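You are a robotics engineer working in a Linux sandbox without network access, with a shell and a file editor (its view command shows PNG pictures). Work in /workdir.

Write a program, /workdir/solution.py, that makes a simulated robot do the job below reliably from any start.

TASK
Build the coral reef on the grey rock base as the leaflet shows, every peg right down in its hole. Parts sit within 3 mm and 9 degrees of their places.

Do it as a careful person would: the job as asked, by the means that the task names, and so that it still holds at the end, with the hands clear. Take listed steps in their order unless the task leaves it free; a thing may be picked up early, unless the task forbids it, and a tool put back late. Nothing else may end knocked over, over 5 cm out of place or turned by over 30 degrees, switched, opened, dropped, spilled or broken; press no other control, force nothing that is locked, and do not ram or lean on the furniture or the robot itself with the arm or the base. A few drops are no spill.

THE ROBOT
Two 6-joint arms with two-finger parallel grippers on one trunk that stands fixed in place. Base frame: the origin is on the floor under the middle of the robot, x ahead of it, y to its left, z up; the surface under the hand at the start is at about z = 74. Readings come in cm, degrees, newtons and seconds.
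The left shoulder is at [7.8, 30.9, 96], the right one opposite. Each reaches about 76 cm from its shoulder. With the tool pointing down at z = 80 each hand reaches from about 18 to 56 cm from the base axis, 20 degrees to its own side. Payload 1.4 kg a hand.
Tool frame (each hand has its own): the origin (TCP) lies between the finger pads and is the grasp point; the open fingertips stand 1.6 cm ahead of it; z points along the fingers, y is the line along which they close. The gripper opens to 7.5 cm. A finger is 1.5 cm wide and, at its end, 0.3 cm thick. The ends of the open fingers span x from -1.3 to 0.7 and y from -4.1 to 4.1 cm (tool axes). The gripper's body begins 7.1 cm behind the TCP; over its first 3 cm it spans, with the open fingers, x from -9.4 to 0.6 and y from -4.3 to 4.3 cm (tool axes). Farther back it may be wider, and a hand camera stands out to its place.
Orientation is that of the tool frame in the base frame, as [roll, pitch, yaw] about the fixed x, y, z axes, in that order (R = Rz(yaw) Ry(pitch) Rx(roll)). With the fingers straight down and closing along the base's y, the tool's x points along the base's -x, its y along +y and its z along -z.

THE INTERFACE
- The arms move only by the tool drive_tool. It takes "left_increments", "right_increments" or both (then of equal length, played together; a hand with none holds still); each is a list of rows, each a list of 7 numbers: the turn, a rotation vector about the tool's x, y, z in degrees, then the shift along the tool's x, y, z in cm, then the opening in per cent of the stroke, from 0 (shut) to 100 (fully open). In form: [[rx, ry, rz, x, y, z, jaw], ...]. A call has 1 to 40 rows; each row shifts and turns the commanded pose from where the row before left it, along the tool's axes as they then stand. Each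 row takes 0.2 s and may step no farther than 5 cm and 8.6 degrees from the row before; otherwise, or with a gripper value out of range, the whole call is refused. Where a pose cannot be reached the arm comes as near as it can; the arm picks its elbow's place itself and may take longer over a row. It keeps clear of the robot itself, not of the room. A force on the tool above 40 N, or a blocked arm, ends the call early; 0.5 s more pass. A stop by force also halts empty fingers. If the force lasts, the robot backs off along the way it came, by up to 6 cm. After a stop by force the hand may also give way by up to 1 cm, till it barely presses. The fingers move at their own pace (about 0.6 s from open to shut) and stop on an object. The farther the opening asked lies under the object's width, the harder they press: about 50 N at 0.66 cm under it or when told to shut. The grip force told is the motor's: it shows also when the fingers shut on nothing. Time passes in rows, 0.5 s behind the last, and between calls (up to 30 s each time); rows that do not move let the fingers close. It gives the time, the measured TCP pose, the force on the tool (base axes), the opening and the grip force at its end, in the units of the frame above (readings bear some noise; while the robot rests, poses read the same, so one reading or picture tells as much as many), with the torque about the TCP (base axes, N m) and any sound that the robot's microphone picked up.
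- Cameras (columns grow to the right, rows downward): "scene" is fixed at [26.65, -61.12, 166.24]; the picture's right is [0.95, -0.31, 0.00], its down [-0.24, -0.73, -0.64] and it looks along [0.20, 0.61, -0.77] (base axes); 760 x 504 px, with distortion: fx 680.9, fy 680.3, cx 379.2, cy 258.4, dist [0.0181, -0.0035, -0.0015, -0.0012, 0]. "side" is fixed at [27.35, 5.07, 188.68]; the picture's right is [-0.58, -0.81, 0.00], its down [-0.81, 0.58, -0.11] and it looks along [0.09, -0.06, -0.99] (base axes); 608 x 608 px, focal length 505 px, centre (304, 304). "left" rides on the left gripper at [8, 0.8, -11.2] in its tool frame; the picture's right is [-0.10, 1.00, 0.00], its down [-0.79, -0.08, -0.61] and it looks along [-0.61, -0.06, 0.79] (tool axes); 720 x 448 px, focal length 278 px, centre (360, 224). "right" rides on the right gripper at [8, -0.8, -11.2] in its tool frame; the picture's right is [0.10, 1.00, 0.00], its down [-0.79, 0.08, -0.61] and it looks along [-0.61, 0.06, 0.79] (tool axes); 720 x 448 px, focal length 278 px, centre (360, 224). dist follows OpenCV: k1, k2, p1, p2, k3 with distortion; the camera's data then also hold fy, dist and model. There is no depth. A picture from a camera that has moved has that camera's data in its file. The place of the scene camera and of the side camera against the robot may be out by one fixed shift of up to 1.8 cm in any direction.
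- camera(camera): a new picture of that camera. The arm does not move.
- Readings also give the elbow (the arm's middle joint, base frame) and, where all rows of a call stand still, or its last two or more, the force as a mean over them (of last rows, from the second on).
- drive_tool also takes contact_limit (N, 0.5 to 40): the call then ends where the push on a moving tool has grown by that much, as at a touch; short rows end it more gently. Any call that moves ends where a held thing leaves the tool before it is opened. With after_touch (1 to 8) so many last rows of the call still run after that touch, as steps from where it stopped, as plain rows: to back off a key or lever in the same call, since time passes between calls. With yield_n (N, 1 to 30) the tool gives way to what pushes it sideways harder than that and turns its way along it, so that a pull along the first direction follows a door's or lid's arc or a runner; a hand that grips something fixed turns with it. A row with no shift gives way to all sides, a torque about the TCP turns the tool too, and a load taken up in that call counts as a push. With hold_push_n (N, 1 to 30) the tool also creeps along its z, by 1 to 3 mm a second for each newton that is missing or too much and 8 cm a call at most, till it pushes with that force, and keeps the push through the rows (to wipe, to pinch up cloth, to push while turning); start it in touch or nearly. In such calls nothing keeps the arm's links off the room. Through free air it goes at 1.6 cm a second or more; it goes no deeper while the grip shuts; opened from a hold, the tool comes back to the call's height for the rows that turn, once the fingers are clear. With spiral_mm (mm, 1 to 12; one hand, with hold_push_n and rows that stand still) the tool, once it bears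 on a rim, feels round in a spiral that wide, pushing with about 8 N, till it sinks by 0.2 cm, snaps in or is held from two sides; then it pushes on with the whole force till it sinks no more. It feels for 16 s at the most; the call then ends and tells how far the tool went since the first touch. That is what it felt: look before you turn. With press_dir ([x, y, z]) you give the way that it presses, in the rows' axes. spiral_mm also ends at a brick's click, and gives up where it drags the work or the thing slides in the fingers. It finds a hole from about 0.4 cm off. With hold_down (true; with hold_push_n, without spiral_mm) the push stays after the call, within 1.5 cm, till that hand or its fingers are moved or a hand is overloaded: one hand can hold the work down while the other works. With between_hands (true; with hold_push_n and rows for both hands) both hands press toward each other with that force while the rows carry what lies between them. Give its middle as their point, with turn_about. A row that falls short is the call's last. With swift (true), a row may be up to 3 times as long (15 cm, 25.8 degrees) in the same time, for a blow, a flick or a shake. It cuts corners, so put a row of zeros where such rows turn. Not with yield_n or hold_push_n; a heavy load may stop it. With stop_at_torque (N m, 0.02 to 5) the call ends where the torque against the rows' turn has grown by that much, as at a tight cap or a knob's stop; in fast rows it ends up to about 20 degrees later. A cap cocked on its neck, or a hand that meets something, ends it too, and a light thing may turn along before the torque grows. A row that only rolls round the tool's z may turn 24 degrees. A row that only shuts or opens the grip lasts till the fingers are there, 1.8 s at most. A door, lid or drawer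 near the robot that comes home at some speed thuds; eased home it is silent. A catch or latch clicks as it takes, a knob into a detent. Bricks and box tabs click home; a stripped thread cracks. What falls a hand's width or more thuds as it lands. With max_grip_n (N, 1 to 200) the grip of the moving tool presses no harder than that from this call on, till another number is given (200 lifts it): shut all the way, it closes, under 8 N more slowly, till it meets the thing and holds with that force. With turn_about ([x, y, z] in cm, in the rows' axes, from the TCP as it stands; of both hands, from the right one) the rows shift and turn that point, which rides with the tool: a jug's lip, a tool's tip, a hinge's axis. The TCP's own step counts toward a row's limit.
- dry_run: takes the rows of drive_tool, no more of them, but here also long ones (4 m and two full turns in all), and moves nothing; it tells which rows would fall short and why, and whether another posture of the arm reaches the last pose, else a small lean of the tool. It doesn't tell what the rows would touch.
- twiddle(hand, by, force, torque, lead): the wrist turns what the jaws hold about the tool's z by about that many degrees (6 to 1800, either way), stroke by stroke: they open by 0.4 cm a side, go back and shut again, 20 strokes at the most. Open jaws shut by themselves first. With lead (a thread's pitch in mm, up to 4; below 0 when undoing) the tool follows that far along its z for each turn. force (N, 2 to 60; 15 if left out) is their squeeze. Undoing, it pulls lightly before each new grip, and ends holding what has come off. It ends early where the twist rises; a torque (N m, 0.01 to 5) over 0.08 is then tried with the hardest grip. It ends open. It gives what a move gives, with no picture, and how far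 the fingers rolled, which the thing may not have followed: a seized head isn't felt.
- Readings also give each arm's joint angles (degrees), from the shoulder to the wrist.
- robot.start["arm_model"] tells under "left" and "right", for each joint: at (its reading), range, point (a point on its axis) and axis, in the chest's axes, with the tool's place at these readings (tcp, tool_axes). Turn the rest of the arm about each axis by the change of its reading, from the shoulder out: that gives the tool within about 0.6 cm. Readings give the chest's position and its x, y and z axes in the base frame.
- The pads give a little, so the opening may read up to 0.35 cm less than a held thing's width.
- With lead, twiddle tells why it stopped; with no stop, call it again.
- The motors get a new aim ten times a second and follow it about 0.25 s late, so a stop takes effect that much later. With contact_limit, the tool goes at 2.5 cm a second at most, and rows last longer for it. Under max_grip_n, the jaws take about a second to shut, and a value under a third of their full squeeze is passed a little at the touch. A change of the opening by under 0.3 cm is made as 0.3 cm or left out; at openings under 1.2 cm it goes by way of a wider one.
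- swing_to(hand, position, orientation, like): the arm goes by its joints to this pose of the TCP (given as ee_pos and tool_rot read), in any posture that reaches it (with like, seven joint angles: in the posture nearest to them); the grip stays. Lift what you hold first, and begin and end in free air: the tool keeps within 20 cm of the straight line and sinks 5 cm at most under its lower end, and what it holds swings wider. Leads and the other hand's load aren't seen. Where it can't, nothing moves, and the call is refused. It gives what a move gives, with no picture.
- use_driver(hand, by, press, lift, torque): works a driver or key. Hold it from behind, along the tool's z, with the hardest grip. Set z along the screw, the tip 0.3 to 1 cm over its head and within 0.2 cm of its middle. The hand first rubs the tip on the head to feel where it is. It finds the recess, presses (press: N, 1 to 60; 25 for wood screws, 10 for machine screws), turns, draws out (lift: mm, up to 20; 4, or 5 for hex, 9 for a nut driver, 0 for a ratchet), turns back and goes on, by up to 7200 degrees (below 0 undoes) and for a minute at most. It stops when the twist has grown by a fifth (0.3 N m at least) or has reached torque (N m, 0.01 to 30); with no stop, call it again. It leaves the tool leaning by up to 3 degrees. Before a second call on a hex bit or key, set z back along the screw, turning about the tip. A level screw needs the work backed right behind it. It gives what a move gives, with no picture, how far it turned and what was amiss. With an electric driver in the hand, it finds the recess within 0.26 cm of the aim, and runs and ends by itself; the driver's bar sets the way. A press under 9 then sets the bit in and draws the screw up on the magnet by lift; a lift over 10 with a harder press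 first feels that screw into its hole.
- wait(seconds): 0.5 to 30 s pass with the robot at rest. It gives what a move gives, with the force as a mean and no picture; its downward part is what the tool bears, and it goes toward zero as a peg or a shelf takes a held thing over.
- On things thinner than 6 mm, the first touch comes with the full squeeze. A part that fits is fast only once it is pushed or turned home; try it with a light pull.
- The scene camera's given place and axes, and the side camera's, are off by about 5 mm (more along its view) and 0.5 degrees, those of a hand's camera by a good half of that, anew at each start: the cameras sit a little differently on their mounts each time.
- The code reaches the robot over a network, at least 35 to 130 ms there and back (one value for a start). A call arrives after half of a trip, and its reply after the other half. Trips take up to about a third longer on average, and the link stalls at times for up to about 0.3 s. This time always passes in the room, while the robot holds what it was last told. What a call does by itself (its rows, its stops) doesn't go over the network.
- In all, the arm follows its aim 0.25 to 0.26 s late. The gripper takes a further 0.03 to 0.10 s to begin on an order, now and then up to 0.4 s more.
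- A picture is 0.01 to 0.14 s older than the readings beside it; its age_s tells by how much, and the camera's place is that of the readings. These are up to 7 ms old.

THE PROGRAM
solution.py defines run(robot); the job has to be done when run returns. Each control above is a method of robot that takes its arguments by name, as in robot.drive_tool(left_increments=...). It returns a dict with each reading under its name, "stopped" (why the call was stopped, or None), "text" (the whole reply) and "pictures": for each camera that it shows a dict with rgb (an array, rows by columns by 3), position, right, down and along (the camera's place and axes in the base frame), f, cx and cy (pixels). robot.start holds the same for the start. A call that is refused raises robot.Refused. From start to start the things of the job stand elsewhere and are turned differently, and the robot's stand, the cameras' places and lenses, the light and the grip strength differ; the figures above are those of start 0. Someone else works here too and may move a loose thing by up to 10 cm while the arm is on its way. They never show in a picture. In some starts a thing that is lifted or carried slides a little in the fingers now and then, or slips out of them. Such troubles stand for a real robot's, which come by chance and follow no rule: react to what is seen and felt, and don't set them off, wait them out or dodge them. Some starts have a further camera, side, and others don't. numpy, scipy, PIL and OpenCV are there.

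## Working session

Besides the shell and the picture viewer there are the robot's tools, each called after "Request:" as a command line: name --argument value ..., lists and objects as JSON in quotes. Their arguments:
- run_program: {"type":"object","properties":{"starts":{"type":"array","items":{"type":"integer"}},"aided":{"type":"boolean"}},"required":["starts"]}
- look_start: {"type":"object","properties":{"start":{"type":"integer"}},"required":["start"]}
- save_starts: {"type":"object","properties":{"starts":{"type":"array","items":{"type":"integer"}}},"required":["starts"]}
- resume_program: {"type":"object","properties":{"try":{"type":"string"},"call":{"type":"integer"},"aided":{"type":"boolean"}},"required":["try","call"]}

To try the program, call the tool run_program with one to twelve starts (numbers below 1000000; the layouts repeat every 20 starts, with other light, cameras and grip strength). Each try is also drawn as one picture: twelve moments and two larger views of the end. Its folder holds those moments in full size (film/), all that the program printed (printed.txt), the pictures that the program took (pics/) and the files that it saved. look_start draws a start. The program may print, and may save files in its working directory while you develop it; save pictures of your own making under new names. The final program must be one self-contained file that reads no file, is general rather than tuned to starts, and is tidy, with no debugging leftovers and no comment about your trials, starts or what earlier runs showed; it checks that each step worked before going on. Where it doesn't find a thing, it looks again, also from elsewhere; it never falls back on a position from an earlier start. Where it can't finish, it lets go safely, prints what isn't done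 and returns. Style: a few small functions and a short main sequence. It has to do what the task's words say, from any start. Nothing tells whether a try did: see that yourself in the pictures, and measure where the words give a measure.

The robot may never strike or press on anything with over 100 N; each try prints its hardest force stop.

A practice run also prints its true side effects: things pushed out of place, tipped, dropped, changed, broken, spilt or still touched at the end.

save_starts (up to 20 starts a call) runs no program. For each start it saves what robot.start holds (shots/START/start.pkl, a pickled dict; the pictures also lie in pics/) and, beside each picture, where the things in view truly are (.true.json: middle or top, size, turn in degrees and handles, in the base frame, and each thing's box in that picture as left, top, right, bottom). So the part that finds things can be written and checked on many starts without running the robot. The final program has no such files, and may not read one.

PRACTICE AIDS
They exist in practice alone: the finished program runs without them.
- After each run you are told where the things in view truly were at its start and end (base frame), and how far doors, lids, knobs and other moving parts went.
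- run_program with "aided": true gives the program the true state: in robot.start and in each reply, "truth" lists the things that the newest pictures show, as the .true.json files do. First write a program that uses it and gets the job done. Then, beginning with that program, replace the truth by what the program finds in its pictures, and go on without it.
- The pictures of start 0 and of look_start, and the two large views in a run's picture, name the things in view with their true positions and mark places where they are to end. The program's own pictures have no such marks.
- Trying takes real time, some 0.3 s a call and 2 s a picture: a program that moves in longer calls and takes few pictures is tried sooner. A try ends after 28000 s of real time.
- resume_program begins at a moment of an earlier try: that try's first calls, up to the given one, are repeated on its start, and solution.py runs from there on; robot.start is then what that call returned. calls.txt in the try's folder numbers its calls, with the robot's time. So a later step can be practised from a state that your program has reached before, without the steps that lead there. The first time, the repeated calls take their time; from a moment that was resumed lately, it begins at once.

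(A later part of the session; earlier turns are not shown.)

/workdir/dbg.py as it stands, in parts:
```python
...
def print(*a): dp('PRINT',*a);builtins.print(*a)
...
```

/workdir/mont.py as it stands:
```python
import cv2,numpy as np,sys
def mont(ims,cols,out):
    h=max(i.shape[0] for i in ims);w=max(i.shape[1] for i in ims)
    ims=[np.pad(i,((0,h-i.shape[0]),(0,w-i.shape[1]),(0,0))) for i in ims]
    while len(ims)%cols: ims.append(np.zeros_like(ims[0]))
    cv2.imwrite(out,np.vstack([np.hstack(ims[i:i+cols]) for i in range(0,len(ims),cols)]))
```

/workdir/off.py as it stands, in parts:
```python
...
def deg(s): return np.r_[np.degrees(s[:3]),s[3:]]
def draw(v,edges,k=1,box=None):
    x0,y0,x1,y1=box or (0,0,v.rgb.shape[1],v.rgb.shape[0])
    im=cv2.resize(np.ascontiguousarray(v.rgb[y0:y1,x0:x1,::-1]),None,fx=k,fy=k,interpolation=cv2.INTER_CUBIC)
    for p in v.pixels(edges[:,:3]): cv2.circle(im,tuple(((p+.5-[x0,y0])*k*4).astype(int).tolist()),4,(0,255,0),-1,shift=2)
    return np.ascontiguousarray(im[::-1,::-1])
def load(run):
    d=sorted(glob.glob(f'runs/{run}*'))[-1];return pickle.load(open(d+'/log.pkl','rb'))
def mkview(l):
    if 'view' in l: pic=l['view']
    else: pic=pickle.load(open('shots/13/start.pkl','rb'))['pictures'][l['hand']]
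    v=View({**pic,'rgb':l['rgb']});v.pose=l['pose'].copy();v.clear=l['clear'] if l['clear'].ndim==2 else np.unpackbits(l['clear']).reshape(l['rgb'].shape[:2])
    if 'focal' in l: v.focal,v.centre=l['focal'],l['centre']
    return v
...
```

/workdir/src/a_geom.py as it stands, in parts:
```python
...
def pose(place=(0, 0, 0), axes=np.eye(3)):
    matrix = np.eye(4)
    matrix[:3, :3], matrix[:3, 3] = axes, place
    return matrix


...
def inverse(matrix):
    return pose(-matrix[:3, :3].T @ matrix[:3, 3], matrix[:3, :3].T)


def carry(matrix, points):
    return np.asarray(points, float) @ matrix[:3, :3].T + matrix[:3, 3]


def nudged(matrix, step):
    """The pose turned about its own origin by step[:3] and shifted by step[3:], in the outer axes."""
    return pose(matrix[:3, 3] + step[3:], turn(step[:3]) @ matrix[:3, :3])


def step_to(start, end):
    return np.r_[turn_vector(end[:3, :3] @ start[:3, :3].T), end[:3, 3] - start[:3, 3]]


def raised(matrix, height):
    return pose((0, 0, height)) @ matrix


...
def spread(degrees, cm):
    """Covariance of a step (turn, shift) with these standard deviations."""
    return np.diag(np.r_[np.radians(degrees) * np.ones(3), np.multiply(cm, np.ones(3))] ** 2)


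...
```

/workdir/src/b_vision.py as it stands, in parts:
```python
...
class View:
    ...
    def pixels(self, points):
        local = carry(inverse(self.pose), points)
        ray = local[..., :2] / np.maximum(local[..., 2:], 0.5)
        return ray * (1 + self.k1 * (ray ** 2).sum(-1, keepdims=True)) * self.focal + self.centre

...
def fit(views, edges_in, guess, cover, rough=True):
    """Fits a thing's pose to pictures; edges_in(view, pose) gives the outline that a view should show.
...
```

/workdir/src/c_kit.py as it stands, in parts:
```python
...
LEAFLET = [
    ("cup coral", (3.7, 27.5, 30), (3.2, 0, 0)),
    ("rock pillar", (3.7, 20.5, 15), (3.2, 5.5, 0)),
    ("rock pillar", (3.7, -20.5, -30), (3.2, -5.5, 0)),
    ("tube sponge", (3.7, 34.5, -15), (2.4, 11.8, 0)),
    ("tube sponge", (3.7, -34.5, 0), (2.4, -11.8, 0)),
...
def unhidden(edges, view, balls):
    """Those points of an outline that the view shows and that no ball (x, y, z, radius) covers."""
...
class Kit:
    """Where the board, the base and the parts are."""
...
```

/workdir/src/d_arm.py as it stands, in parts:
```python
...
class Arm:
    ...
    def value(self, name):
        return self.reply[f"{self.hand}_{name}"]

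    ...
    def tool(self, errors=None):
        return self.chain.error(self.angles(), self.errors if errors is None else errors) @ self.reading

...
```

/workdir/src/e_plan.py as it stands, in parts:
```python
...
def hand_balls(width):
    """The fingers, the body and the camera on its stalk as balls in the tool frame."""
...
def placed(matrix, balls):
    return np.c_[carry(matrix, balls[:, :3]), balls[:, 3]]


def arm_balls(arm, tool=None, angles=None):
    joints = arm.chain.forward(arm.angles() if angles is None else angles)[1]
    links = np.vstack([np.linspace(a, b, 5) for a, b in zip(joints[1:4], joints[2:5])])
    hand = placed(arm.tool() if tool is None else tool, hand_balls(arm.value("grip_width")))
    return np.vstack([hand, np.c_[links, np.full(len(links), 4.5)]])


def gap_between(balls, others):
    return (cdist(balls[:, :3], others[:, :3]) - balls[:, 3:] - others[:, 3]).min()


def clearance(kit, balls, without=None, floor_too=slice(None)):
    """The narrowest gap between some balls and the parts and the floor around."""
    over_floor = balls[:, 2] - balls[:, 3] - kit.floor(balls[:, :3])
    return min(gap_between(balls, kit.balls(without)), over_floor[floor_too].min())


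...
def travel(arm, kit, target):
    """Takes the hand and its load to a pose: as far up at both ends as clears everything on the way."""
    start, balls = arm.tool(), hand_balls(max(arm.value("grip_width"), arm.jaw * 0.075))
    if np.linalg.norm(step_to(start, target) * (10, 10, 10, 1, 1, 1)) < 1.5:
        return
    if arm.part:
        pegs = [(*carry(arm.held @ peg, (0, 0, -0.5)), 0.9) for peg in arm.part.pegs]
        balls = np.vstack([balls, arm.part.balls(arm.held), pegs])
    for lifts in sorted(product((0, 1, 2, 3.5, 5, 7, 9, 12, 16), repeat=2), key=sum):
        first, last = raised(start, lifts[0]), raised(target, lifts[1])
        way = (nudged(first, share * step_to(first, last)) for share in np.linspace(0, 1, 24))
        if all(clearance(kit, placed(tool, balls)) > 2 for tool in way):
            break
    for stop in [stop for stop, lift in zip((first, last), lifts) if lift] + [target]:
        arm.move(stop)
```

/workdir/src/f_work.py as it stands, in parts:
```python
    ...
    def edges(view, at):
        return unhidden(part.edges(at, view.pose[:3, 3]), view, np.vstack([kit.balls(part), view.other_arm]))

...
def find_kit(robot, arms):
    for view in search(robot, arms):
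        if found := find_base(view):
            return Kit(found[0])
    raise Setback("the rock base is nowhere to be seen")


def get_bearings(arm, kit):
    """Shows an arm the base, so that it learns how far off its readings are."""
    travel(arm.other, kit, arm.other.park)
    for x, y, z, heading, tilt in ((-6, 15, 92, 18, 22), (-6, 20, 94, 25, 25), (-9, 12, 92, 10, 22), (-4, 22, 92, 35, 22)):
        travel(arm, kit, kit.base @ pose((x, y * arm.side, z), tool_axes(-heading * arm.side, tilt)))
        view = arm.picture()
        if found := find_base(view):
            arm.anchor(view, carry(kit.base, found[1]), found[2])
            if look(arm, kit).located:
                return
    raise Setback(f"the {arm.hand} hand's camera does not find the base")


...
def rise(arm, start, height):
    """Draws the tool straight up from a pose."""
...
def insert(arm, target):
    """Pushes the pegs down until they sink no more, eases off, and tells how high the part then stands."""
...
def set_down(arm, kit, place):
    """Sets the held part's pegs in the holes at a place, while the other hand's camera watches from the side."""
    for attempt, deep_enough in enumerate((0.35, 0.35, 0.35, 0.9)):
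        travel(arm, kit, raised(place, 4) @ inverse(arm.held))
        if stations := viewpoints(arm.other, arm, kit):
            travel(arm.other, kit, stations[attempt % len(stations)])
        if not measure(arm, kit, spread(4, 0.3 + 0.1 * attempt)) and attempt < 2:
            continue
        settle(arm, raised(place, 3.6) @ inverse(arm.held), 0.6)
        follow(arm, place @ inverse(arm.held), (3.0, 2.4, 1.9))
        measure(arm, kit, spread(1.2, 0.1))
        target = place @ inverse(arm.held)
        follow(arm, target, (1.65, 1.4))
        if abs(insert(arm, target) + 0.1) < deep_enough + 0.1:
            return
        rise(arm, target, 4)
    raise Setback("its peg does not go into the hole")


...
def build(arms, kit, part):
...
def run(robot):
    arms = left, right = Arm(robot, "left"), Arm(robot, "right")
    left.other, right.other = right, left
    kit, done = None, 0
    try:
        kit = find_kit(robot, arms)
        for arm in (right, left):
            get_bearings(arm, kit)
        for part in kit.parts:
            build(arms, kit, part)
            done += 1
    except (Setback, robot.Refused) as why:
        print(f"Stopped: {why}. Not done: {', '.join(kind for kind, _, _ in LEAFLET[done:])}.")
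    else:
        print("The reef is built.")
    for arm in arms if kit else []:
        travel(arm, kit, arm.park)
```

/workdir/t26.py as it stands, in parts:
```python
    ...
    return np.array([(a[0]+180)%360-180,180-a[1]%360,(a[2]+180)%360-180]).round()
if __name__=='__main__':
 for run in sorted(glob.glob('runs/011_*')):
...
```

```bash
cd /workdir && python - <<'E'
def sub(path, old, new):
    s=open(path).read(); assert s.count(old)==1,(path,old,s.count(old)); open(path,'w').write(s.replace(old,new))
f='src/f_work.py'
sub(f,'''        travel(arm, kit, raised(place, 4) @ inverse(arm.held))
''','''        rise(arm, arm.tool(), 2.5 if attempt else 0)
        travel(arm, kit, raised(place, 4) @ inverse(arm.held))
''')
sub(f,'''        if abs(insert(arm, target) + 0.1) < deep_enough + 0.1:
            return
        rise(arm, target, 4)
''','''        if -0.55 < insert(arm, target) < deep_enough:
            return
''')
sub(f,'''        travel(arm.other, kit, arm.other.park)
        try:
''','''        try:
            travel(arm.other, kit, arm.other.park)
''')
s=open(f).read();i=s.index('    kit, done = None, 0')
open(f,'w').write(s[:i]+'''    to_do = [kind for kind, _, _ in LEAFLET]
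    try:
        kit = find_kit(robot, arms)
        for arm in (right, left):
            get_bearings(arm, kit)
        for part in kit.parts:
            build(arms, kit, part)
            to_do.remove(part.kind)
        for arm in arms:
            travel(arm, kit, arm.park)
    except (Setback, robot.Refused) as why:
        print(f"Stopped: {why}.")
    print(f"Not built in: {', '.join(to_do)}." if to_do else "The reef is built.")
''')
f='src/e_plan.py'
sub(f,'''        way = (nudged(first, share * step_to(first, last)) for share in np.linspace(0, 1, 24))
        if all(clearance(kit, placed(tool, balls)) > 2 for tool in way):
''','''        way = (placed(nudged(first, share * step_to(first, last)), balls) for share in np.linspace(0, 1, 24))
        if all(min(clearance(kit, there), gap_between(there, other_arm)) > 2 for there in way):
''')
sub(f,'''    start, balls = arm.tool(), hand_balls(max(arm.value("grip_width"), arm.jaw * 0.075))
''','''    start, other_arm = arm.tool(), arm_balls(arm.other)
    balls = hand_balls(max(arm.value("grip_width"), arm.jaw * 0.075))
''')
E
sh mk.sh none.py
```

```text
(no output)
```

Request:
run_program --starts '[36,38,43,32,28,21,22,24]'

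```text
start 36: the program ran to its end; ended at 980 s after 846 calls; force stops 0; side effects: none; picture: runs/012_start36/film.png
truly, at the start (base frame, cm): rock base middle [50.3, 12.2, 76.6], turned -90.0 degrees; cup coral middle [53.9, 39.6, 77.6], turned -60.0 degrees; tube sponge middle [53.9, 46.6, 79.0], turned -105.0 degrees; tube sponge middle [54.1, -22.4, 79.0], turned -90.0 degrees; staghorn coral middle [45.4, 39.6, 79.1], turned -65.0 degrees; staghorn coral middle [54.1, -15.4, 79.1], turned -75.0 degrees; sea fan middle [45.6, -15.4, 79.1], turned -80.0 degrees; brain coral middle [45.4, 32.6, 77.9], turned -90.0 degrees; sea urchin middle [45.4, 46.6, 77.7], turned -110.0 degrees; sea anemone middle [45.6, -8.4, 77.8], turned -115.0 degrees; plate coral middle [45.7, -22.4, 78.0], turned -70.0 degrees; rock pillar middle [53.9, 32.6, 78.1], turned -75.0 degrees; rock pillar middle [54.1, -8.4, 78.1], turned -120.0 degrees; rock ledge middle [64.5, 12.2, 77.1], turned -90.0 degrees
truly, at the end (base frame, cm): rock base middle [50.4, 12.2, 76.6], turned -90.0 degrees; cup coral middle [53.6, 12.2, 79.0], turned -88.0 degrees; tube sponge middle [52.7, 23.9, 80.4], turned -89.0 degrees; tube sponge middle [52.8, 0.4, 80.4], turned -92.0 degrees; staghorn coral middle [53.6, 18.2, 86.9], turned -87.0 degrees; staghorn coral middle [53.7, 6.2, 86.9], turned -89.0 degrees; sea fan middle [53.6, 12.2, 86.9], turned -91.0 degrees; brain coral middle [46.5, 21.4, 79.3], turned -91.0 degrees; sea urchin middle [45.9, 15.2, 79.1], turned -89.0 degrees; sea anemone middle [45.9, 9.0, 79.2], turned -91.0 degrees; plate coral middle [46.6, 2.9, 79.4], turned -90.0 degrees; rock pillar middle [53.6, 17.6, 79.5], turned -90.0 degrees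; rock pillar middle [53.6, 6.6, 79.5], turned -90.0 degrees; rock ledge middle [53.6, 12.2, 82.7], turned -90.0 degrees
The reef is built.

start 38: the program ran to its end; ended at 277 s after 234 calls; force stops 0; side effects: none; picture: runs/012_start38/film.png
truly, at the start (base frame, cm): rock base middle [50.8, 13.0, 76.6], turned -90.0 degrees; cup coral middle [54.5, 40.5, 77.6], turned -60.0 degrees; tube sponge middle [54.5, 47.5, 79.0], turned -105.0 degrees; tube sponge middle [54.5, -21.5, 79.0], turned -90.0 degrees; staghorn coral middle [46.0, 40.5, 79.1], turned -65.0 degrees; staghorn coral middle [54.5, -14.5, 79.1], turned -75.0 degrees; sea fan middle [46.0, -14.5, 79.1], turned -80.0 degrees; brain coral middle [46.0, 33.5, 77.9], turned -90.0 degrees; sea urchin middle [46.0, 47.5, 77.7], turned -110.0 degrees; sea anemone middle [46.0, -7.5, 77.8], turned -115.0 degrees; plate coral middle [46.0, -21.5, 78.0], turned -70.0 degrees; rock pillar middle [54.5, 33.5, 78.1], turned -75.0 degrees; rock pillar middle [54.5, -7.5, 78.1], turned -120.0 degrees; rock ledge middle [65.0, 13.0, 77.1], turned -90.0 degrees
truly, at the end (base frame, cm): rock base middle [50.8, 13.1, 76.6], turned -90.0 degrees; cup coral middle [60.4, 33.9, 76.5], turned -66.0 degrees; tube sponge middle [54.5, 47.5, 79.0], turned -105.0 degrees; tube sponge middle [54.5, -21.5, 79.0], turned -90.0 degrees; staghorn coral middle [46.0, 40.5, 79.1], turned -65.0 degrees; staghorn coral middle [54.5, -14.5, 79.1], turned -75.0 degrees; sea fan middle [46.0, -14.5, 79.1], turned -80.0 degrees; brain coral middle [46.0, 33.5, 77.9], turned -90.0 degrees; sea urchin middle [46.0, 47.5, 77.7], turned -110.0 degrees; sea anemone middle [46.0, -7.5, 77.8],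 turned -115.0 degrees; plate coral middle [46.0, -21.5, 78.0], turned -70.0 degrees; rock pillar middle [54.5, 33.5, 78.1], turned -75.0 degrees; rock pillar middle [54.5, -7.5, 78.1], turned -120.0 degrees; rock ledge middle [65.0, 13.0, 77.1], turned -90.0 degrees; reef ware board middle [57.5, 13.0, 75.3], turned -90.0 degrees; coral reef leaflet middle [85.2, 13.0, 87.3], turned -90.0 degrees
cup coral: its peg does not go into the hole
Stopped: its peg does not go into the hole.
Not built in: cup coral, rock pillar, rock pillar, tube sponge, tube sponge, rock ledge, sea fan, staghorn coral, staghorn coral, sea urchin, brain coral, sea anemone, plate coral.

start 43: the program ran to its end; ended at 937 s after 809 calls; force stops 0; side effects: none; picture: runs/012_start43/film.png
truly, at the start (base frame, cm): rock base middle [50.6, 11.9, 76.6], turned -90.0 degrees; cup coral middle [54.2, 39.4, 77.6], turned -60.0 degrees; tube sponge middle [54.2, 46.4, 79.0], turned -105.0 degrees; tube sponge middle [54.4, -22.6, 79.0], turned -90.0 degrees; staghorn coral middle [45.7, 39.3, 79.1], turned -65.0 degrees; staghorn coral middle [54.4, -15.6, 79.1], turned -75.0 degrees; sea fan middle [45.9, -15.7, 79.1], turned -80.0 degrees; brain coral middle [45.7, 32.3, 77.9], turned -90.0 degrees; sea urchin middle [45.7, 46.3, 77.7], turned -110.0 degrees; sea anemone middle [45.9, -8.7, 77.8], turned -115.0 degrees; plate coral middle [45.9, -22.7, 78.0], turned -70.0 degrees; rock pillar middle [54.2, 32.4, 78.1], turned -75.0 degrees; rock pillar middle [54.4, -8.6, 78.1], turned -120.0 degrees; rock ledge middle [64.8, 11.9, 77.1], turned -90.0 degrees
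truly, at the end (base frame, cm): rock base middle [50.6, 11.9, 76.6], turned -90.0 degrees; cup coral middle [53.9, 11.9, 79.0], turned -89.0 degrees; tube sponge middle [53.0, 23.6, 80.4], turned -90.0 degrees; tube sponge middle [53.1, 0.1, 80.4], turned -92.0 degrees; staghorn coral middle [53.8, 17.8, 86.9], turned -90.0 degrees; staghorn coral middle [53.9, 5.8, 86.9], turned -96.0 degrees; sea fan middle [53.8, 11.8, 86.9], turned -90.0 degrees; brain coral middle [46.8, 21.1, 79.3], turned -91.0 degrees; sea urchin middle [46.1, 14.9, 79.1], turned -89.0 degrees; sea anemone middle [46.2, 8.8, 79.2], turned -90.0 degrees; plate coral middle [46.9, 2.5, 79.4], turned -90.0 degrees; rock pillar middle [53.8, 17.3, 79.5], turned -90.0 degrees; rock pillar middle [53.9, 6.3, 79.5], turned -90.0 degrees; rock ledge middle [53.9, 11.8, 82.7], turned -90.0 degrees; reef ware board middle [57.3, 11.9, 75.3], turned -90.0 degrees
The reef is built.

start 32: the program ran to its end; ended at 273 s after 237 calls; force stops 0; side effects: none; picture: runs/012_start32/film.png
truly, at the start (base frame, cm): rock base middle [50.8, 13.0, 76.6], turned -90.0 degrees; cup coral middle [54.5, 40.5, 77.6], turned -60.0 degrees; tube sponge middle [54.5, 47.5, 79.0], turned -105.0 degrees; tube sponge middle [54.5, -21.5, 79.0], turned -90.0 degrees; staghorn coral middle [46.0, 40.5, 79.1], turned -65.0 degrees; staghorn coral middle [54.5, -14.5, 79.1], turned -75.0 degrees; sea fan middle [46.0, -14.5, 79.1], turned -80.0 degrees; brain coral middle [46.0, 33.5, 77.9], turned -90.0 degrees; sea urchin middle [46.0, 47.5, 77.7], turned -110.0 degrees; sea anemone middle [46.0, -7.5, 77.8], turned -115.0 degrees; plate coral middle [46.0, -21.5, 78.0], turned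 -70.0 degrees; rock pillar middle [54.5, 33.5, 78.1], turned -75.0 degrees; rock pillar middle [54.5, -7.5, 78.1], turned -120.0 degrees; rock ledge middle [65.0, 13.0, 77.1], turned -90.0 degrees
truly, at the end (base frame, cm): rock base middle [50.8, 13.1, 76.6], turned -90.0 degrees; cup coral middle [53.3, 37.6, 77.9], turned 0.0 degrees; tube sponge middle [54.5, 47.5, 79.0], turned -105.0 degrees; tube sponge middle [54.5, -21.5, 79.0], turned -90.0 degrees; staghorn coral middle [46.0, 40.5, 79.1], turned -65.0 degrees; staghorn coral middle [54.5, -14.5, 79.1], turned -75.0 degrees; sea fan middle [46.0, -14.5, 79.1], turned -80.0 degrees; brain coral middle [46.0, 33.5, 77.9], turned -90.0 degrees; sea urchin middle [46.0, 47.5, 77.7], turned -110.0 degrees; sea anemone middle [46.0, -7.5, 77.8], turned -115.0 degrees; plate coral middle [46.0, -21.5, 78.0], turned -70.0 degrees; rock pillar middle [54.5, 33.5, 78.1], turned -75.0 degrees; rock pillar middle [54.5, -7.5, 78.1], turned -120.0 degrees; rock ledge middle [65.0, 13.0, 77.1], turned -90.0 degrees; reef ware board middle [57.5, 13.0, 75.3], turned -90.0 degrees; coral reef leaflet middle [85.6, 12.9, 87.3], turned -91.0 degrees
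cup coral: its peg does not go into the hole
Stopped: its peg does not go into the hole.
Not built in: cup coral, rock pillar, rock pillar, tube sponge, tube sponge, rock ledge, sea fan, staghorn coral, staghorn coral, sea urchin, brain coral, sea anemone, plate coral.

start 28: the program ran to its end; ended at 1007 s after 858 calls; force stops 0; side effects: none; picture: runs/012_start28/film.png
truly, at the start (base frame, cm): rock base middle [49.8, 14.2, 76.6], turned -89.0 degrees; cup coral middle [53.0, 41.7, 77.6], turned -59.0 degrees; tube sponge middle [52.8, 48.7, 79.0], turned -104.0 degrees; tube sponge middle [54.2, -20.3, 79.0], turned -89.0 degrees; staghorn coral middle [44.5, 41.5, 79.1], turned -64.0 degrees; staghorn coral middle [54.1, -13.3, 79.1], turned -74.0 degrees; sea fan middle [45.6, -13.5, 79.1], turned -79.0 degrees; brain coral middle [44.6, 34.5, 77.9], turned -89.0 degrees; sea urchin middle [44.3, 48.5, 77.7], turned -109.0 degrees; sea anemone middle [45.4, -6.5, 77.8], turned -114.0 degrees; plate coral middle [45.8, -20.5, 78.0], turned -69.0 degrees; rock pillar middle [53.1, 34.7, 78.1], turned -74.0 degrees; rock pillar middle [53.9, -6.3, 78.1], turned -119.0 degrees; rock ledge middle [64.0, 14.4, 77.1], turned -89.0 degrees
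truly, at the end (base frame, cm): rock base middle [49.9, 14.2, 76.6], turned -89.0 degrees; cup coral middle [53.1, 14.2, 79.0], turned -87.0 degrees; tube sponge middle [52.1, 25.9, 80.4], turned -90.0 degrees; tube sponge middle [52.6, 2.4, 80.4], turned -91.0 degrees; staghorn coral middle [52.9, 20.2, 86.9], turned -88.0 degrees; staghorn coral middle [53.3, 8.2, 86.9], turned -90.0 degrees; sea fan middle [53.1, 14.2, 86.9], turned -88.0 degrees; brain coral middle [45.9, 23.4, 79.3], turned -89.0 degrees; sea urchin middle [45.4, 17.1, 79.1], turned -89.0 degrees; sea anemone middle [45.5, 10.9, 79.2], turned -86.0 degrees; plate coral middle [46.3, 4.8, 79.4], turned -90.0 degrees; rock pillar middle [53.0, 19.7, 79.5], turned -89.0 degrees; rock pillar middle [53.2, 8.7, 79.5], turned -87.0 degrees; rock ledge middle [53.1, 14.2, 82.7], turned -88.0 degrees; reef ware board middle [56.6, 14.3, 75.3], turned -89.0 degrees
The reef is built.

start 21: the program ran to its end; ended at 818 s after 679 calls; force stops 0; side effects: none; picture: runs/012_start21/film.png
truly, at the start (base frame, cm): rock base middle [50.0, 13.8, 76.6], turned -89.0 degrees; cup coral middle [53.3, 41.3, 77.6], turned -59.0 degrees; tube sponge middle [53.2, 48.3, 79.0], turned -104.0 degrees; tube sponge middle [54.2, -20.7, 79.0], turned -89.0 degrees; staghorn coral middle [44.8, 41.1, 79.1], turned -64.0 degrees; staghorn coral middle [54.1, -13.7, 79.1], turned -74.0 degrees; sea fan middle [45.6, -13.9, 79.1], turned -79.0 degrees; brain coral middle [44.9, 34.1, 77.9], turned -89.0 degrees; sea urchin middle [44.7, 48.1, 77.7], turned -109.0 degrees; sea anemone middle [45.5, -6.9, 77.8], turned -114.0 degrees; plate coral middle [45.8, -20.9, 78.0], turned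 -69.0 degrees; rock pillar middle [53.4, 34.3, 78.1], turned -74.0 degrees; rock pillar middle [54.0, -6.7, 78.1], turned -119.0 degrees; rock ledge middle [64.2, 13.9, 77.1], turned -89.0 degrees
truly, at the end (base frame, cm): rock base middle [50.1, 13.7, 76.6], turned -89.0 degrees; cup coral middle [53.3, 13.7, 79.0], turned -89.0 degrees; tube sponge middle [52.3, 25.5, 80.4], turned -89.0 degrees; tube sponge middle [52.7, 1.9, 80.4], turned -92.0 degrees; staghorn coral middle [39.4, 43.3, 75.8], turned -117.0 degrees; staghorn coral middle [54.2, -13.7, 79.1], turned -74.0 degrees; sea fan middle [53.3, 13.7, 86.9], turned -87.0 degrees; brain coral middle [45.0, 34.1, 77.9], turned -89.0 degrees; sea urchin middle [44.8, 48.1, 77.7], turned -109.0 degrees; sea anemone middle [45.6, -6.9, 77.8], turned -114.0 degrees; plate coral middle [45.8, -20.9, 78.0], turned -69.0 degrees; rock pillar middle [53.2, 19.2, 79.5], turned -89.0 degrees; rock pillar middle [53.4, 8.2, 79.5], turned -89.0 degrees; rock ledge middle [53.3, 13.7, 82.7], turned -88.0 degrees; reef ware board middle [56.8, 13.8, 75.3], turned -89.0 degrees
staghorn coral: its peg does not go into the hole
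Stopped: its peg does not go into the hole.
Not built in: staghorn coral, staghorn coral, sea urchin, brain coral, sea anemone, plate coral.

start 22: the program ran to its end; ended at 930 s after 789 calls; force stops 0; side effects: none; picture: runs/012_start22/film.png
truly, at the start (base frame, cm): rock base middle [49.9, 13.5, 76.6], turned -91.0 degrees; cup coral middle [54.1, 40.8, 77.6], turned -61.0 degrees; tube sponge middle [54.3, 47.8, 79.0], turned -106.0 degrees; tube sponge middle [52.9, -21.1, 79.0], turned -91.0 degrees; staghorn coral middle [45.6, 41.0, 79.1], turned -66.0 degrees; staghorn coral middle [53.0, -14.1, 79.1], turned -76.0 degrees; sea fan middle [44.5, -14.0, 79.1], turned -81.0 degrees; brain coral middle [45.5, 34.0, 77.9], turned -91.0 degrees; sea urchin middle [45.8, 48.0, 77.7], turned -111.0 degrees; sea anemone middle [44.6, -7.0, 77.8], turned -116.0 degrees; plate coral middle [44.4, -21.0, 78.0], turned -71.0 degrees; rock pillar middle [54.0, 33.8, 78.1], turned -76.0 degrees; rock pillar middle [53.1, -7.1, 78.1], turned -121.0 degrees; rock ledge middle [64.1, 13.1, 77.1], turned -91.0 degrees
truly, at the end (base frame, cm): rock base middle [49.9, 13.5, 76.6], turned -91.0 degrees; cup coral middle [53.1, 13.4, 79.0], turned -91.0 degrees; tube sponge middle [52.6, 25.2, 80.4], turned -92.0 degrees; tube sponge middle [52.1, 1.6, 80.4], turned -94.0 degrees; staghorn coral middle [53.3, 19.4, 86.9], turned -91.0 degrees; staghorn coral middle [53.1, 7.4, 86.9], turned -91.0 degrees; sea fan middle [53.2, 13.4, 86.9], turned -91.0 degrees; brain coral middle [46.3, 22.8, 79.3], turned -91.0 degrees; sea urchin middle [45.5, 16.6, 79.1], turned -90.0 degrees; sea anemone middle [45.3, 10.5, 79.2], turned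 -92.0 degrees; plate coral middle [45.9, 4.2, 79.4], turned -91.0 degrees; rock pillar middle [53.2, 18.9, 79.5], turned -91.0 degrees; rock pillar middle [53.0, 7.9, 79.5], turned -91.0 degrees; rock ledge middle [53.2, 13.4, 82.7], turned -91.0 degrees; reef ware board middle [56.6, 13.3, 75.3], turned -91.0 degrees
The reef is built.

start 24: the program ran to its end; ended at 247 s after 221 calls; force stops 0; side effects: none; picture: runs/012_start24/film.png
truly, at the start (base frame, cm): rock base middle [50.3, 12.3, 76.6], turned -89.0 degrees; cup coral middle [53.8, 39.8, 77.6], turned -59.0 degrees; tube sponge middle [53.7, 46.8, 79.0], turned -104.0 degrees; tube sponge middle [54.3, -22.2, 79.0], turned -89.0 degrees; staghorn coral middle [45.3, 39.7, 79.1], turned -64.0 degrees; staghorn coral middle [54.3, -15.2, 79.1], turned -74.0 degrees; sea fan middle [45.8, -15.3, 79.1], turned -79.0 degrees; brain coral middle [45.3, 32.7, 77.9], turned -89.0 degrees; sea urchin middle [45.2, 46.7, 77.7], turned -109.0 degrees; sea anemone middle [45.7, -8.3, 77.8], turned -114.0 degrees; plate coral middle [45.9, -22.3, 78.0], turned -69.0 degrees; rock pillar middle [53.8, 32.8, 78.1], turned -74.0 degrees; rock pillar middle [54.2, -8.2, 78.1], turned -119.0 degrees; rock ledge middle [64.5, 12.4, 77.1], turned -89.0 degrees
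truly, at the end (base frame, cm): rock base middle [50.4, 12.3, 76.6], turned -89.0 degrees; cup coral middle [53.2, 39.4, 78.2], turned -59.0 degrees; tube sponge middle [53.7, 46.8, 79.0], turned -104.0 degrees; tube sponge middle [54.4, -22.2, 79.0], turned -89.0 degrees; staghorn coral middle [45.3, 39.7, 79.1], turned -64.0 degrees; staghorn coral middle [54.3, -15.2, 79.1], turned -74.0 degrees; sea fan middle [45.8, -15.3, 79.1], turned -79.0 degrees; brain coral middle [45.3, 32.7, 77.9], turned -89.0 degrees; sea urchin middle [45.2, 46.7, 77.7], turned -109.0 degrees; sea anemone middle [45.7, -8.3, 77.8], turned -114.0 degrees; plate coral middle [45.9, -22.3, 78.0], turned -69.0 degrees; rock pillar middle [53.8, 32.8, 78.1], turned -74.0 degrees; rock pillar middle [54.2, -8.2, 78.1], turned -119.0 degrees; rock ledge middle [64.5, 12.4, 77.1], turned -89.0 degrees; reef ware board middle [57.0, 12.3, 75.3], turned -89.0 degrees; coral reef leaflet middle [85.2, 13.0, 87.3], turned -90.0 degrees
cup coral: its peg does not go into the hole
Stopped: its peg does not go into the hole.
Not built in: cup coral, rock pillar, rock pillar, tube sponge, tube sponge, rock ledge, sea fan, staghorn coral, staghorn coral, sea urchin, brain coral, sea anemone, plate coral.
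```

```bash
cd /workdir; cut -c1-150 runs/012_start38/out.txt | sed -n 6,62p
```

```text
cup coral call 14 left [-30.  20.   0.] t 17.4
   look 2 c 18 take l True 123 0.88 innov [-0.15  0.06 -0.29  0.06 -0.36 -0.25] w 4.59 waits 1 
    spot take cup_coral 1 True 23 0.72 [-0.01  0.01  0.03  0.    0.01 -0.03] 
   settle 20 F [2.6, 0.4, 0.1] w 4.59 off [ 0.05  0.18  0.14 -0.06  0.01 -0.26]
   look 3 c 24 take l True 115 0.90 innov [-0.01  0.02 -0.04  0.01 -0.08 -0.01] w 4.59 waits 1 
    spot take cup_coral 1 True 26 0.81 [ 0.1   0.03  0.03  0.01 -0.03  0.12] 
   settle 30 F [-1.1, 0.1, -0.4] w 4.59 off [-0.04  0.    0.03 -0.01 -0.03 -0.1 ]
   look 4 c 34 take l True 81 0.79 innov [ 0.   -0.    0.22 -0.05  0.16 -0.01] w 2.65 waits 1 
   look 5 c 39 lift l True 119 0.90 innov [-0.01  0.03 -0.05 -0.02 -0.02 -0.01] w 2.65 waits 2 
   look 6 c 44 set_down l True 173 0.82 innov [ 0.15  0.03  0.11  0.18  0.21 -0.01] w 2.62 waits 1 
   look 7 c 46 set_down r True 259 0.87 innov [-0.16 -0.05  0.01 -0.02 -0.12  0.03] w 7.51 waits 1 
    spot set_down cup_coral 2 True 41 0.52 [ 0.89  1.5   0.77  0.12 -0.02  0.73] 
   settle 47 F [1.1, -0.6, -0.1] w 2.62 off [0.71 0.57 0.44 0.11 0.09 0.17]
   look 8 c 52 set_down l True 173 0.83 innov [ 0.15  0.   -0.   -0.02  0.01 -0.01] w 2.62 waits 1 
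   look 9 c 55 set_down r True 257 0.86 innov [-0.02 -0.    0.03 -0.01 -0.    0.01] w 7.51 waits 2 
    spot set_down cup_coral 2 True 38 0.54 [-0.06  0.06  0.13 -0.05 -0.02  0.02] 
   hover 57 F [-0.3, 0.3, 1.1] w 2.62 off [-0.26 -0.3  -0.02 -0.02 -0.05  1.67]
   down 0.68 66 F [-0.2, 1.3, 3.3] w 2.62 off [-0.05 -0.31 -0.15  0.06 -0.03  0.72]
   look 10 c 73 set_down l True 179 0.85 innov [ 0.05  0.06  0.01 -0.01  0.03 -0.02] w 2.62 waits 1 
   look 11 c 75 set_down r True 173 0.86 innov [-0.38 -0.41 -0.19  0.22 -0.04 -0.04] w 7.51 waits 1 
    spot set_down cup_coral 2 False 22 0.44 [ 1.58 -0.98  0.31  0.04  0.27  0.44] 
   look 12 c 83 set_down l True 185 0.86 innov [ 0.05 -0.03 -0.02  0.   -0.    0.02] w 2.62 waits 2 
   look 13 c 85 set_down r True 197 0.87 innov [ 0.08 -0.15 -0.08 -0.04  0.22  0.03] w 7.51 waits 1 
    spot set_down cup_coral 2 True 40 0.54 [-0.36  1.36 -0.07 -0.72 -0.14  0.4 ] 
   settle 86 F [-2.3, 0.6, -0.2] w 2.62 off [-0.4   0.56  0.07 -0.23 -0.19  0.29]
   look 14 c 91 set_down l True 166 0.83 innov [-0.03  0.   -0.17 -0.06 -0.12  0.03] w 2.62 waits 1 
   look 15 c 94 set_down r True 158 0.79 innov [-0.    0.   -0.1  -0.01  0.02 -0.02] w 7.51 waits 2 
    spot set_down cup_coral 2 True 34 0.53 [-0.07  0.07 -0.03  0.03 -0.02 -0.02] 
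   hover 96 F [0.1, -0.6, 6.8] w 2.62 off [-0.31 -0.54 -0.19  0.16 -0.17  2.29]
   down 2.24 100 F [-1.1, -0.7, 5.1] w 2.62 off [-0.76 -1.44 -0.25  0.18 -0.13  2.28]
   look 16 c 107 set_down l True 175 0.86 innov [ 0.11  0.02  0.    0.01  0.04 -0.03] w 2.62 waits 1 
   look 17 c 109 set_down r True 251 0.90 innov [-0.24 -0.09 -0.03  0.11 -0.17 -0.08] w 7.51 waits 1 
    spot set_down cup_coral 2 True 38 0.66 [-5.12  2.45  0.3   0.12 -0.17 -0.06] 
   settle 110 F [0.0, -0.3, 0.7] w 2.62 off [-1.31  0.15  0.48  0.14  0.13  0.35]
   look 18 c 115 set_down l True 162 0.85 innov [-0.08  0.03  0.12  0.02  0.1   0.02] w 2.62 waits 1 
   look 19 c 118 set_down r True 250 0.91 innov [-0.04  0.02 -0.04  0.01 -0.01  0.01] w 7.51 waits 2 
    spot set_down cup_coral 2 True 32 0.52 [-0.07  0.12 -0.02  0.02 -0.01 -0.02] 
   hover 120 F [-0.3, -0.3, 7.1] w 2.62 off [ 0.11 -0.57  0.08  0.11 -0.01  2.15]
   down 2.11 124 F [-0.7, 0.4, 4.4] w 2.62 off [ 0.06 -1.14  0.1   0.12 -0.02  2.14]
PRINT cup coral: its peg does not go into the hole
   look 20 c 132 set_down l True 116 0.91 innov [-0.21 -0.11 -0.17  0.05 -0.21  0.03] w 2.62 waits 1 
   look 21 c 135 set_down r True 247 0.89 innov [ 0.02  0.03  0.07 -0.01 -0.    0.01] w 7.51 waits 2 
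    spot set_down cup_coral 2 True 37 0.52 [-1.6   1.23  0.02 -0.03 -0.02  0.04] 
   settle 136 F [0.6, 0.1, -0.5] w 2.62 off [-0.53  0.49  0.13 -0.03 -0.01  0.11]
   look 22 c 141 set_down l True 96 0.84 innov [-0.13 -0.12  0.17  0.02  0.11  0.01] w 2.62 waits 1 
   look 23 c 144 set_down r True 244 0.88 innov [ 0.    0.    0.05 -0.   -0.01  0.  ] w 7.51 waits 2 
    spot set_down cup_coral 2 True 39 0.70 [-0.09 -0.06  0.04 -0.02 -0.01  0.03] 
   hover 146 F [-4.2, -0.8, 5.9] w 2.59 off [ 0.3  -0.31  0.03  0.    0.11  2.22]
   down 2.18 150 F [-2.5, -1.0, 6.7] w 2.59 off [ 0.66 -0.35 -0.02  0.08  0.07  2.2 ]
   look 24 c 156 set_down l True 113 0.90 innov [-0.07 -0.   -0.01 -0.01  0.01 -0.01] w 2.59 waits 1 
   look 25 c 159 set_down r True 244 0.87 innov [-0.02 -0.01  0.06 -0.01  0.01 -0.01] w 7.51 waits 2 
    spot set_down cup_coral 2 True 39 0.56 [-0.44  0.64 -1.09 -0.01 -0.01 -0.01] 
   settle 161 F [0.5, -0.3, 0.2] w 2.59 off [ 0.07 -0.32 -0.22  0.01 -0.03  0.27]
   look 26 c 166 set_down l True 83 0.81 innov [-0.11 -0.06 -0.13  0.03 -0.14  0.03] w 2.59 waits 1 
   look 27 c 169 set_down r True 247 0.89 innov [-0.01  0.01  0.04 -0.   -0.   -0.01] w 7.51 waits 2 
    spot set_down cup_coral 2 True 31 0.60 [ 0.02 -0.06 -0.1  -0.    0.    0.01] 
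   hover 171 F [-1.2, -0.2, 7.8] w 2.59 off [-0.04 -0.32 -0.11  0.05 -0.04  2.22]
```

```bash
cd /workdir && for s in 36 43 28 21 22 32 24; do echo "$s: $(grep -h "down \|^[a-z]" runs/012_start$s/out.txt | grep -v "look\|spot\|find_base" | awk '{if($1=="down")printf "%s ",$2; else printf "| %s ",$2}')"; done
```

```text
36: | coral -0.05 | pillar -0.01 | pillar -0.22 | sponge 0.03 | sponge -0.00 | ledge 0.01 | fan -0.02 | coral 0.02 | coral 0.01 | urchin 0.06 | coral 0.06 | anemone 0.91 -0.05 | coral -0.05 
43: | coral -0.00 | pillar 0.01 | pillar -0.07 | sponge 0.03 | sponge 0.04 | ledge -0.06 | fan -0.06 | coral 0.00 | coral 0.04 | urchin 0.01 | coral 0.02 | anemone 0.03 | coral 0.05 
28: | coral -0.05 | pillar 1.10 -0.12 | pillar -0.25 | sponge -0.04 | sponge 0.04 | ledge -0.07 | fan -0.15 | coral -0.09 | coral 0.08 | urchin -0.10 | coral -0.13 | anemone -0.07 | coral 0.10 
21: | coral 0.00 | pillar -0.03 | pillar -0.04 | sponge 0.02 | sponge -0.03 | ledge 0.01 | fan -0.05 | coral 0.99 2.77 0.93 2.17 2.22 2.42 2.26 
22: | coral 0.01 | pillar -0.04 | pillar 0.07 | sponge -0.04 | sponge 0.03 | ledge -0.06 | fan -0.04 | coral -0.04 | coral 0.03 | urchin -0.04 | coral -0.00 | anemone 0.09 | coral 0.07 
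32: | coral 0.75 1.97 2.46 2.44 2.45 2.44 2.47 
24: | coral 1.30 2.10 2.27 2.16 2.11 2.03 1.75 
```

```bash
cd /workdir && cat > t27.py <<'E'
exec(open('off.py').read())
import sys
def mkkit(l):
    kit=Kit(l['board']);kit.base=l['base']
    for q,s in zip(kit.parts,l['states']):q.state=s
    return kit
def pair(L,i):
    l,o=L[i],L[i+1];kit=mkkit(l);p=kit.parts[l['part']];vs=[]
    for x in(l,o):
        v=mkview(x);v.other_arm=x['others'][0][4]+(0,0,0,.1);vs.append(v)
    fn=lambda view,at:unhidden(p.edges(at,view.pose[:3,3]),view,np.vstack([kit.balls(p),view.other_arm]))
    return kit,p,vs,fn,l['tool']@l['held']
def tiles(p,vs,fn,ats,n=300):
    o=[]
    for v in vs:
        f=ats[0];c=v.pixels(carry(f,(0,0,.3))).astype(int);h=int(278*(2.8 if len(p.pegs)<2 else 9)/np.linalg.norm(v.pose[:3,3]-f[:3,3]))
        box=(max(0,c[0]-h),max(0,c[1]-h),c[0]+h,c[1]+h)
        o+=[draw(v,fn(v,a),n/(2*h),box) for a in ats]
    return o
if __name__=='__main__':
    o=[]
    for spec in sys.argv[1:]:
        run,i=spec.split(':');L=load(run);kit,p,vs,fn,at=pair(L,int(i))
        f,left,hits,share=fit(vs,fn,at,spread(4,.3));g,_,h2,s2=fit(vs,fn,at,spread(4,.3),rough=False)
        print(spec,deg(step_to(at,f)),hits,'%.2f'%share,'| no rough',deg(step_to(at,g)),h2,'%.2f'%s2,[len(fn(v,at)) for v in vs],[len(fn(v,f)) for v in vs])
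        o+=tiles(p,vs,fn,[at,f])
    mont(o,4,'v/a.png')
E
grep -m1 -B3 "spot set_down" runs/012_start32/out.txt | cut -c1-130; grep -m1 -B3 "spot set_down" runs/012_start24/out.txt| cut -c1-130;  grep -m1 -B3 "spot set_down stag" runs/012_start21/out.txt| cut -c1-130; python t27.py 012_start38:6 012_start32:6 012_start24:6
```

```text
   look 5 c 35 lift l True 112 0.87 innov [-0.04  0.04  0.05 -0.02  0.02 -0.05] w 2.63 waits 1 
   look 6 c 40 set_down l True 172 0.81 innov [ 0.49  0.04  0.05  0.05  0.36 -0.07] w 2.63 waits 1 
   look 7 c 42 set_down r True 164 0.83 innov [-0.49 -0.08 -0.18  0.11 -0.21 -0.07] w 7.51 waits 1 
    spot set_down cup_coral 2 True 28 0.49 [ 2.22  0.71 -0.65  0.3  -0.14  0.92] 
   look 5 c 36 lift l True 105 0.71 innov [-0.03  0.03  0.03 -0.01 -0.04 -0.04] w 2.63 waits 2 
   look 6 c 41 set_down l True 126 0.60 innov [ 0.29  0.21  0.05  0.18  0.24 -0.13] w 2.61 waits 1 
   look 7 c 43 set_down r True 266 0.90 innov [-0.04 -0.02  0.08  0.    0.01 -0.05] w 7.5 waits 1 
    spot set_down cup_coral 2 True 43 0.52 [ 4.24  5.68 -0.42 -0.1  -0.08  0.7 ] 
   look 68 c 475 lift l True 158 0.76 innov [-0.08  0.04  0.03 -0.04  0.01 -0.03] w 2.45 waits 2 
   look 69 c 482 set_down l True 113 0.85 innov [ 0.1  -0.1   0.14  0.05  0.13  0.04] w 2.45 waits 2 
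   look 70 c 485 set_down r True 144 0.75 innov [-0.44 -0.09 -0.13  0.   -0.15 -0.12] w 5.3 waits 2 
    spot set_down staghorn_coral 2 True 50 0.62 [ 1.24 -0.55 -0.55 -0.07  0.01  0.05] 
012_start38:6 [ 0.89  1.5   0.77  0.12 -0.02  0.73] 41 0.52 | no rough [ 1.66  0.88  0.78 -0.   -0.05  0.  ] 59 0.66 [29, 58] [32, 48]
012_start32:6 [ 2.22  0.71 -0.65  0.3  -0.14  0.92] 28 0.49 | no rough [ 3.23  1.2  -0.71 -0.03  0.03  0.04] 49 0.63 [23, 50] [28, 28]
012_start24:6 [ 4.24  5.68 -0.42 -0.1  -0.08  0.7 ] 43 0.52 | no rough [ 3.15  0.92 -2.02 -0.09 -0.08  0.01] 48 0.55 [29, 56] [31, 47]
```

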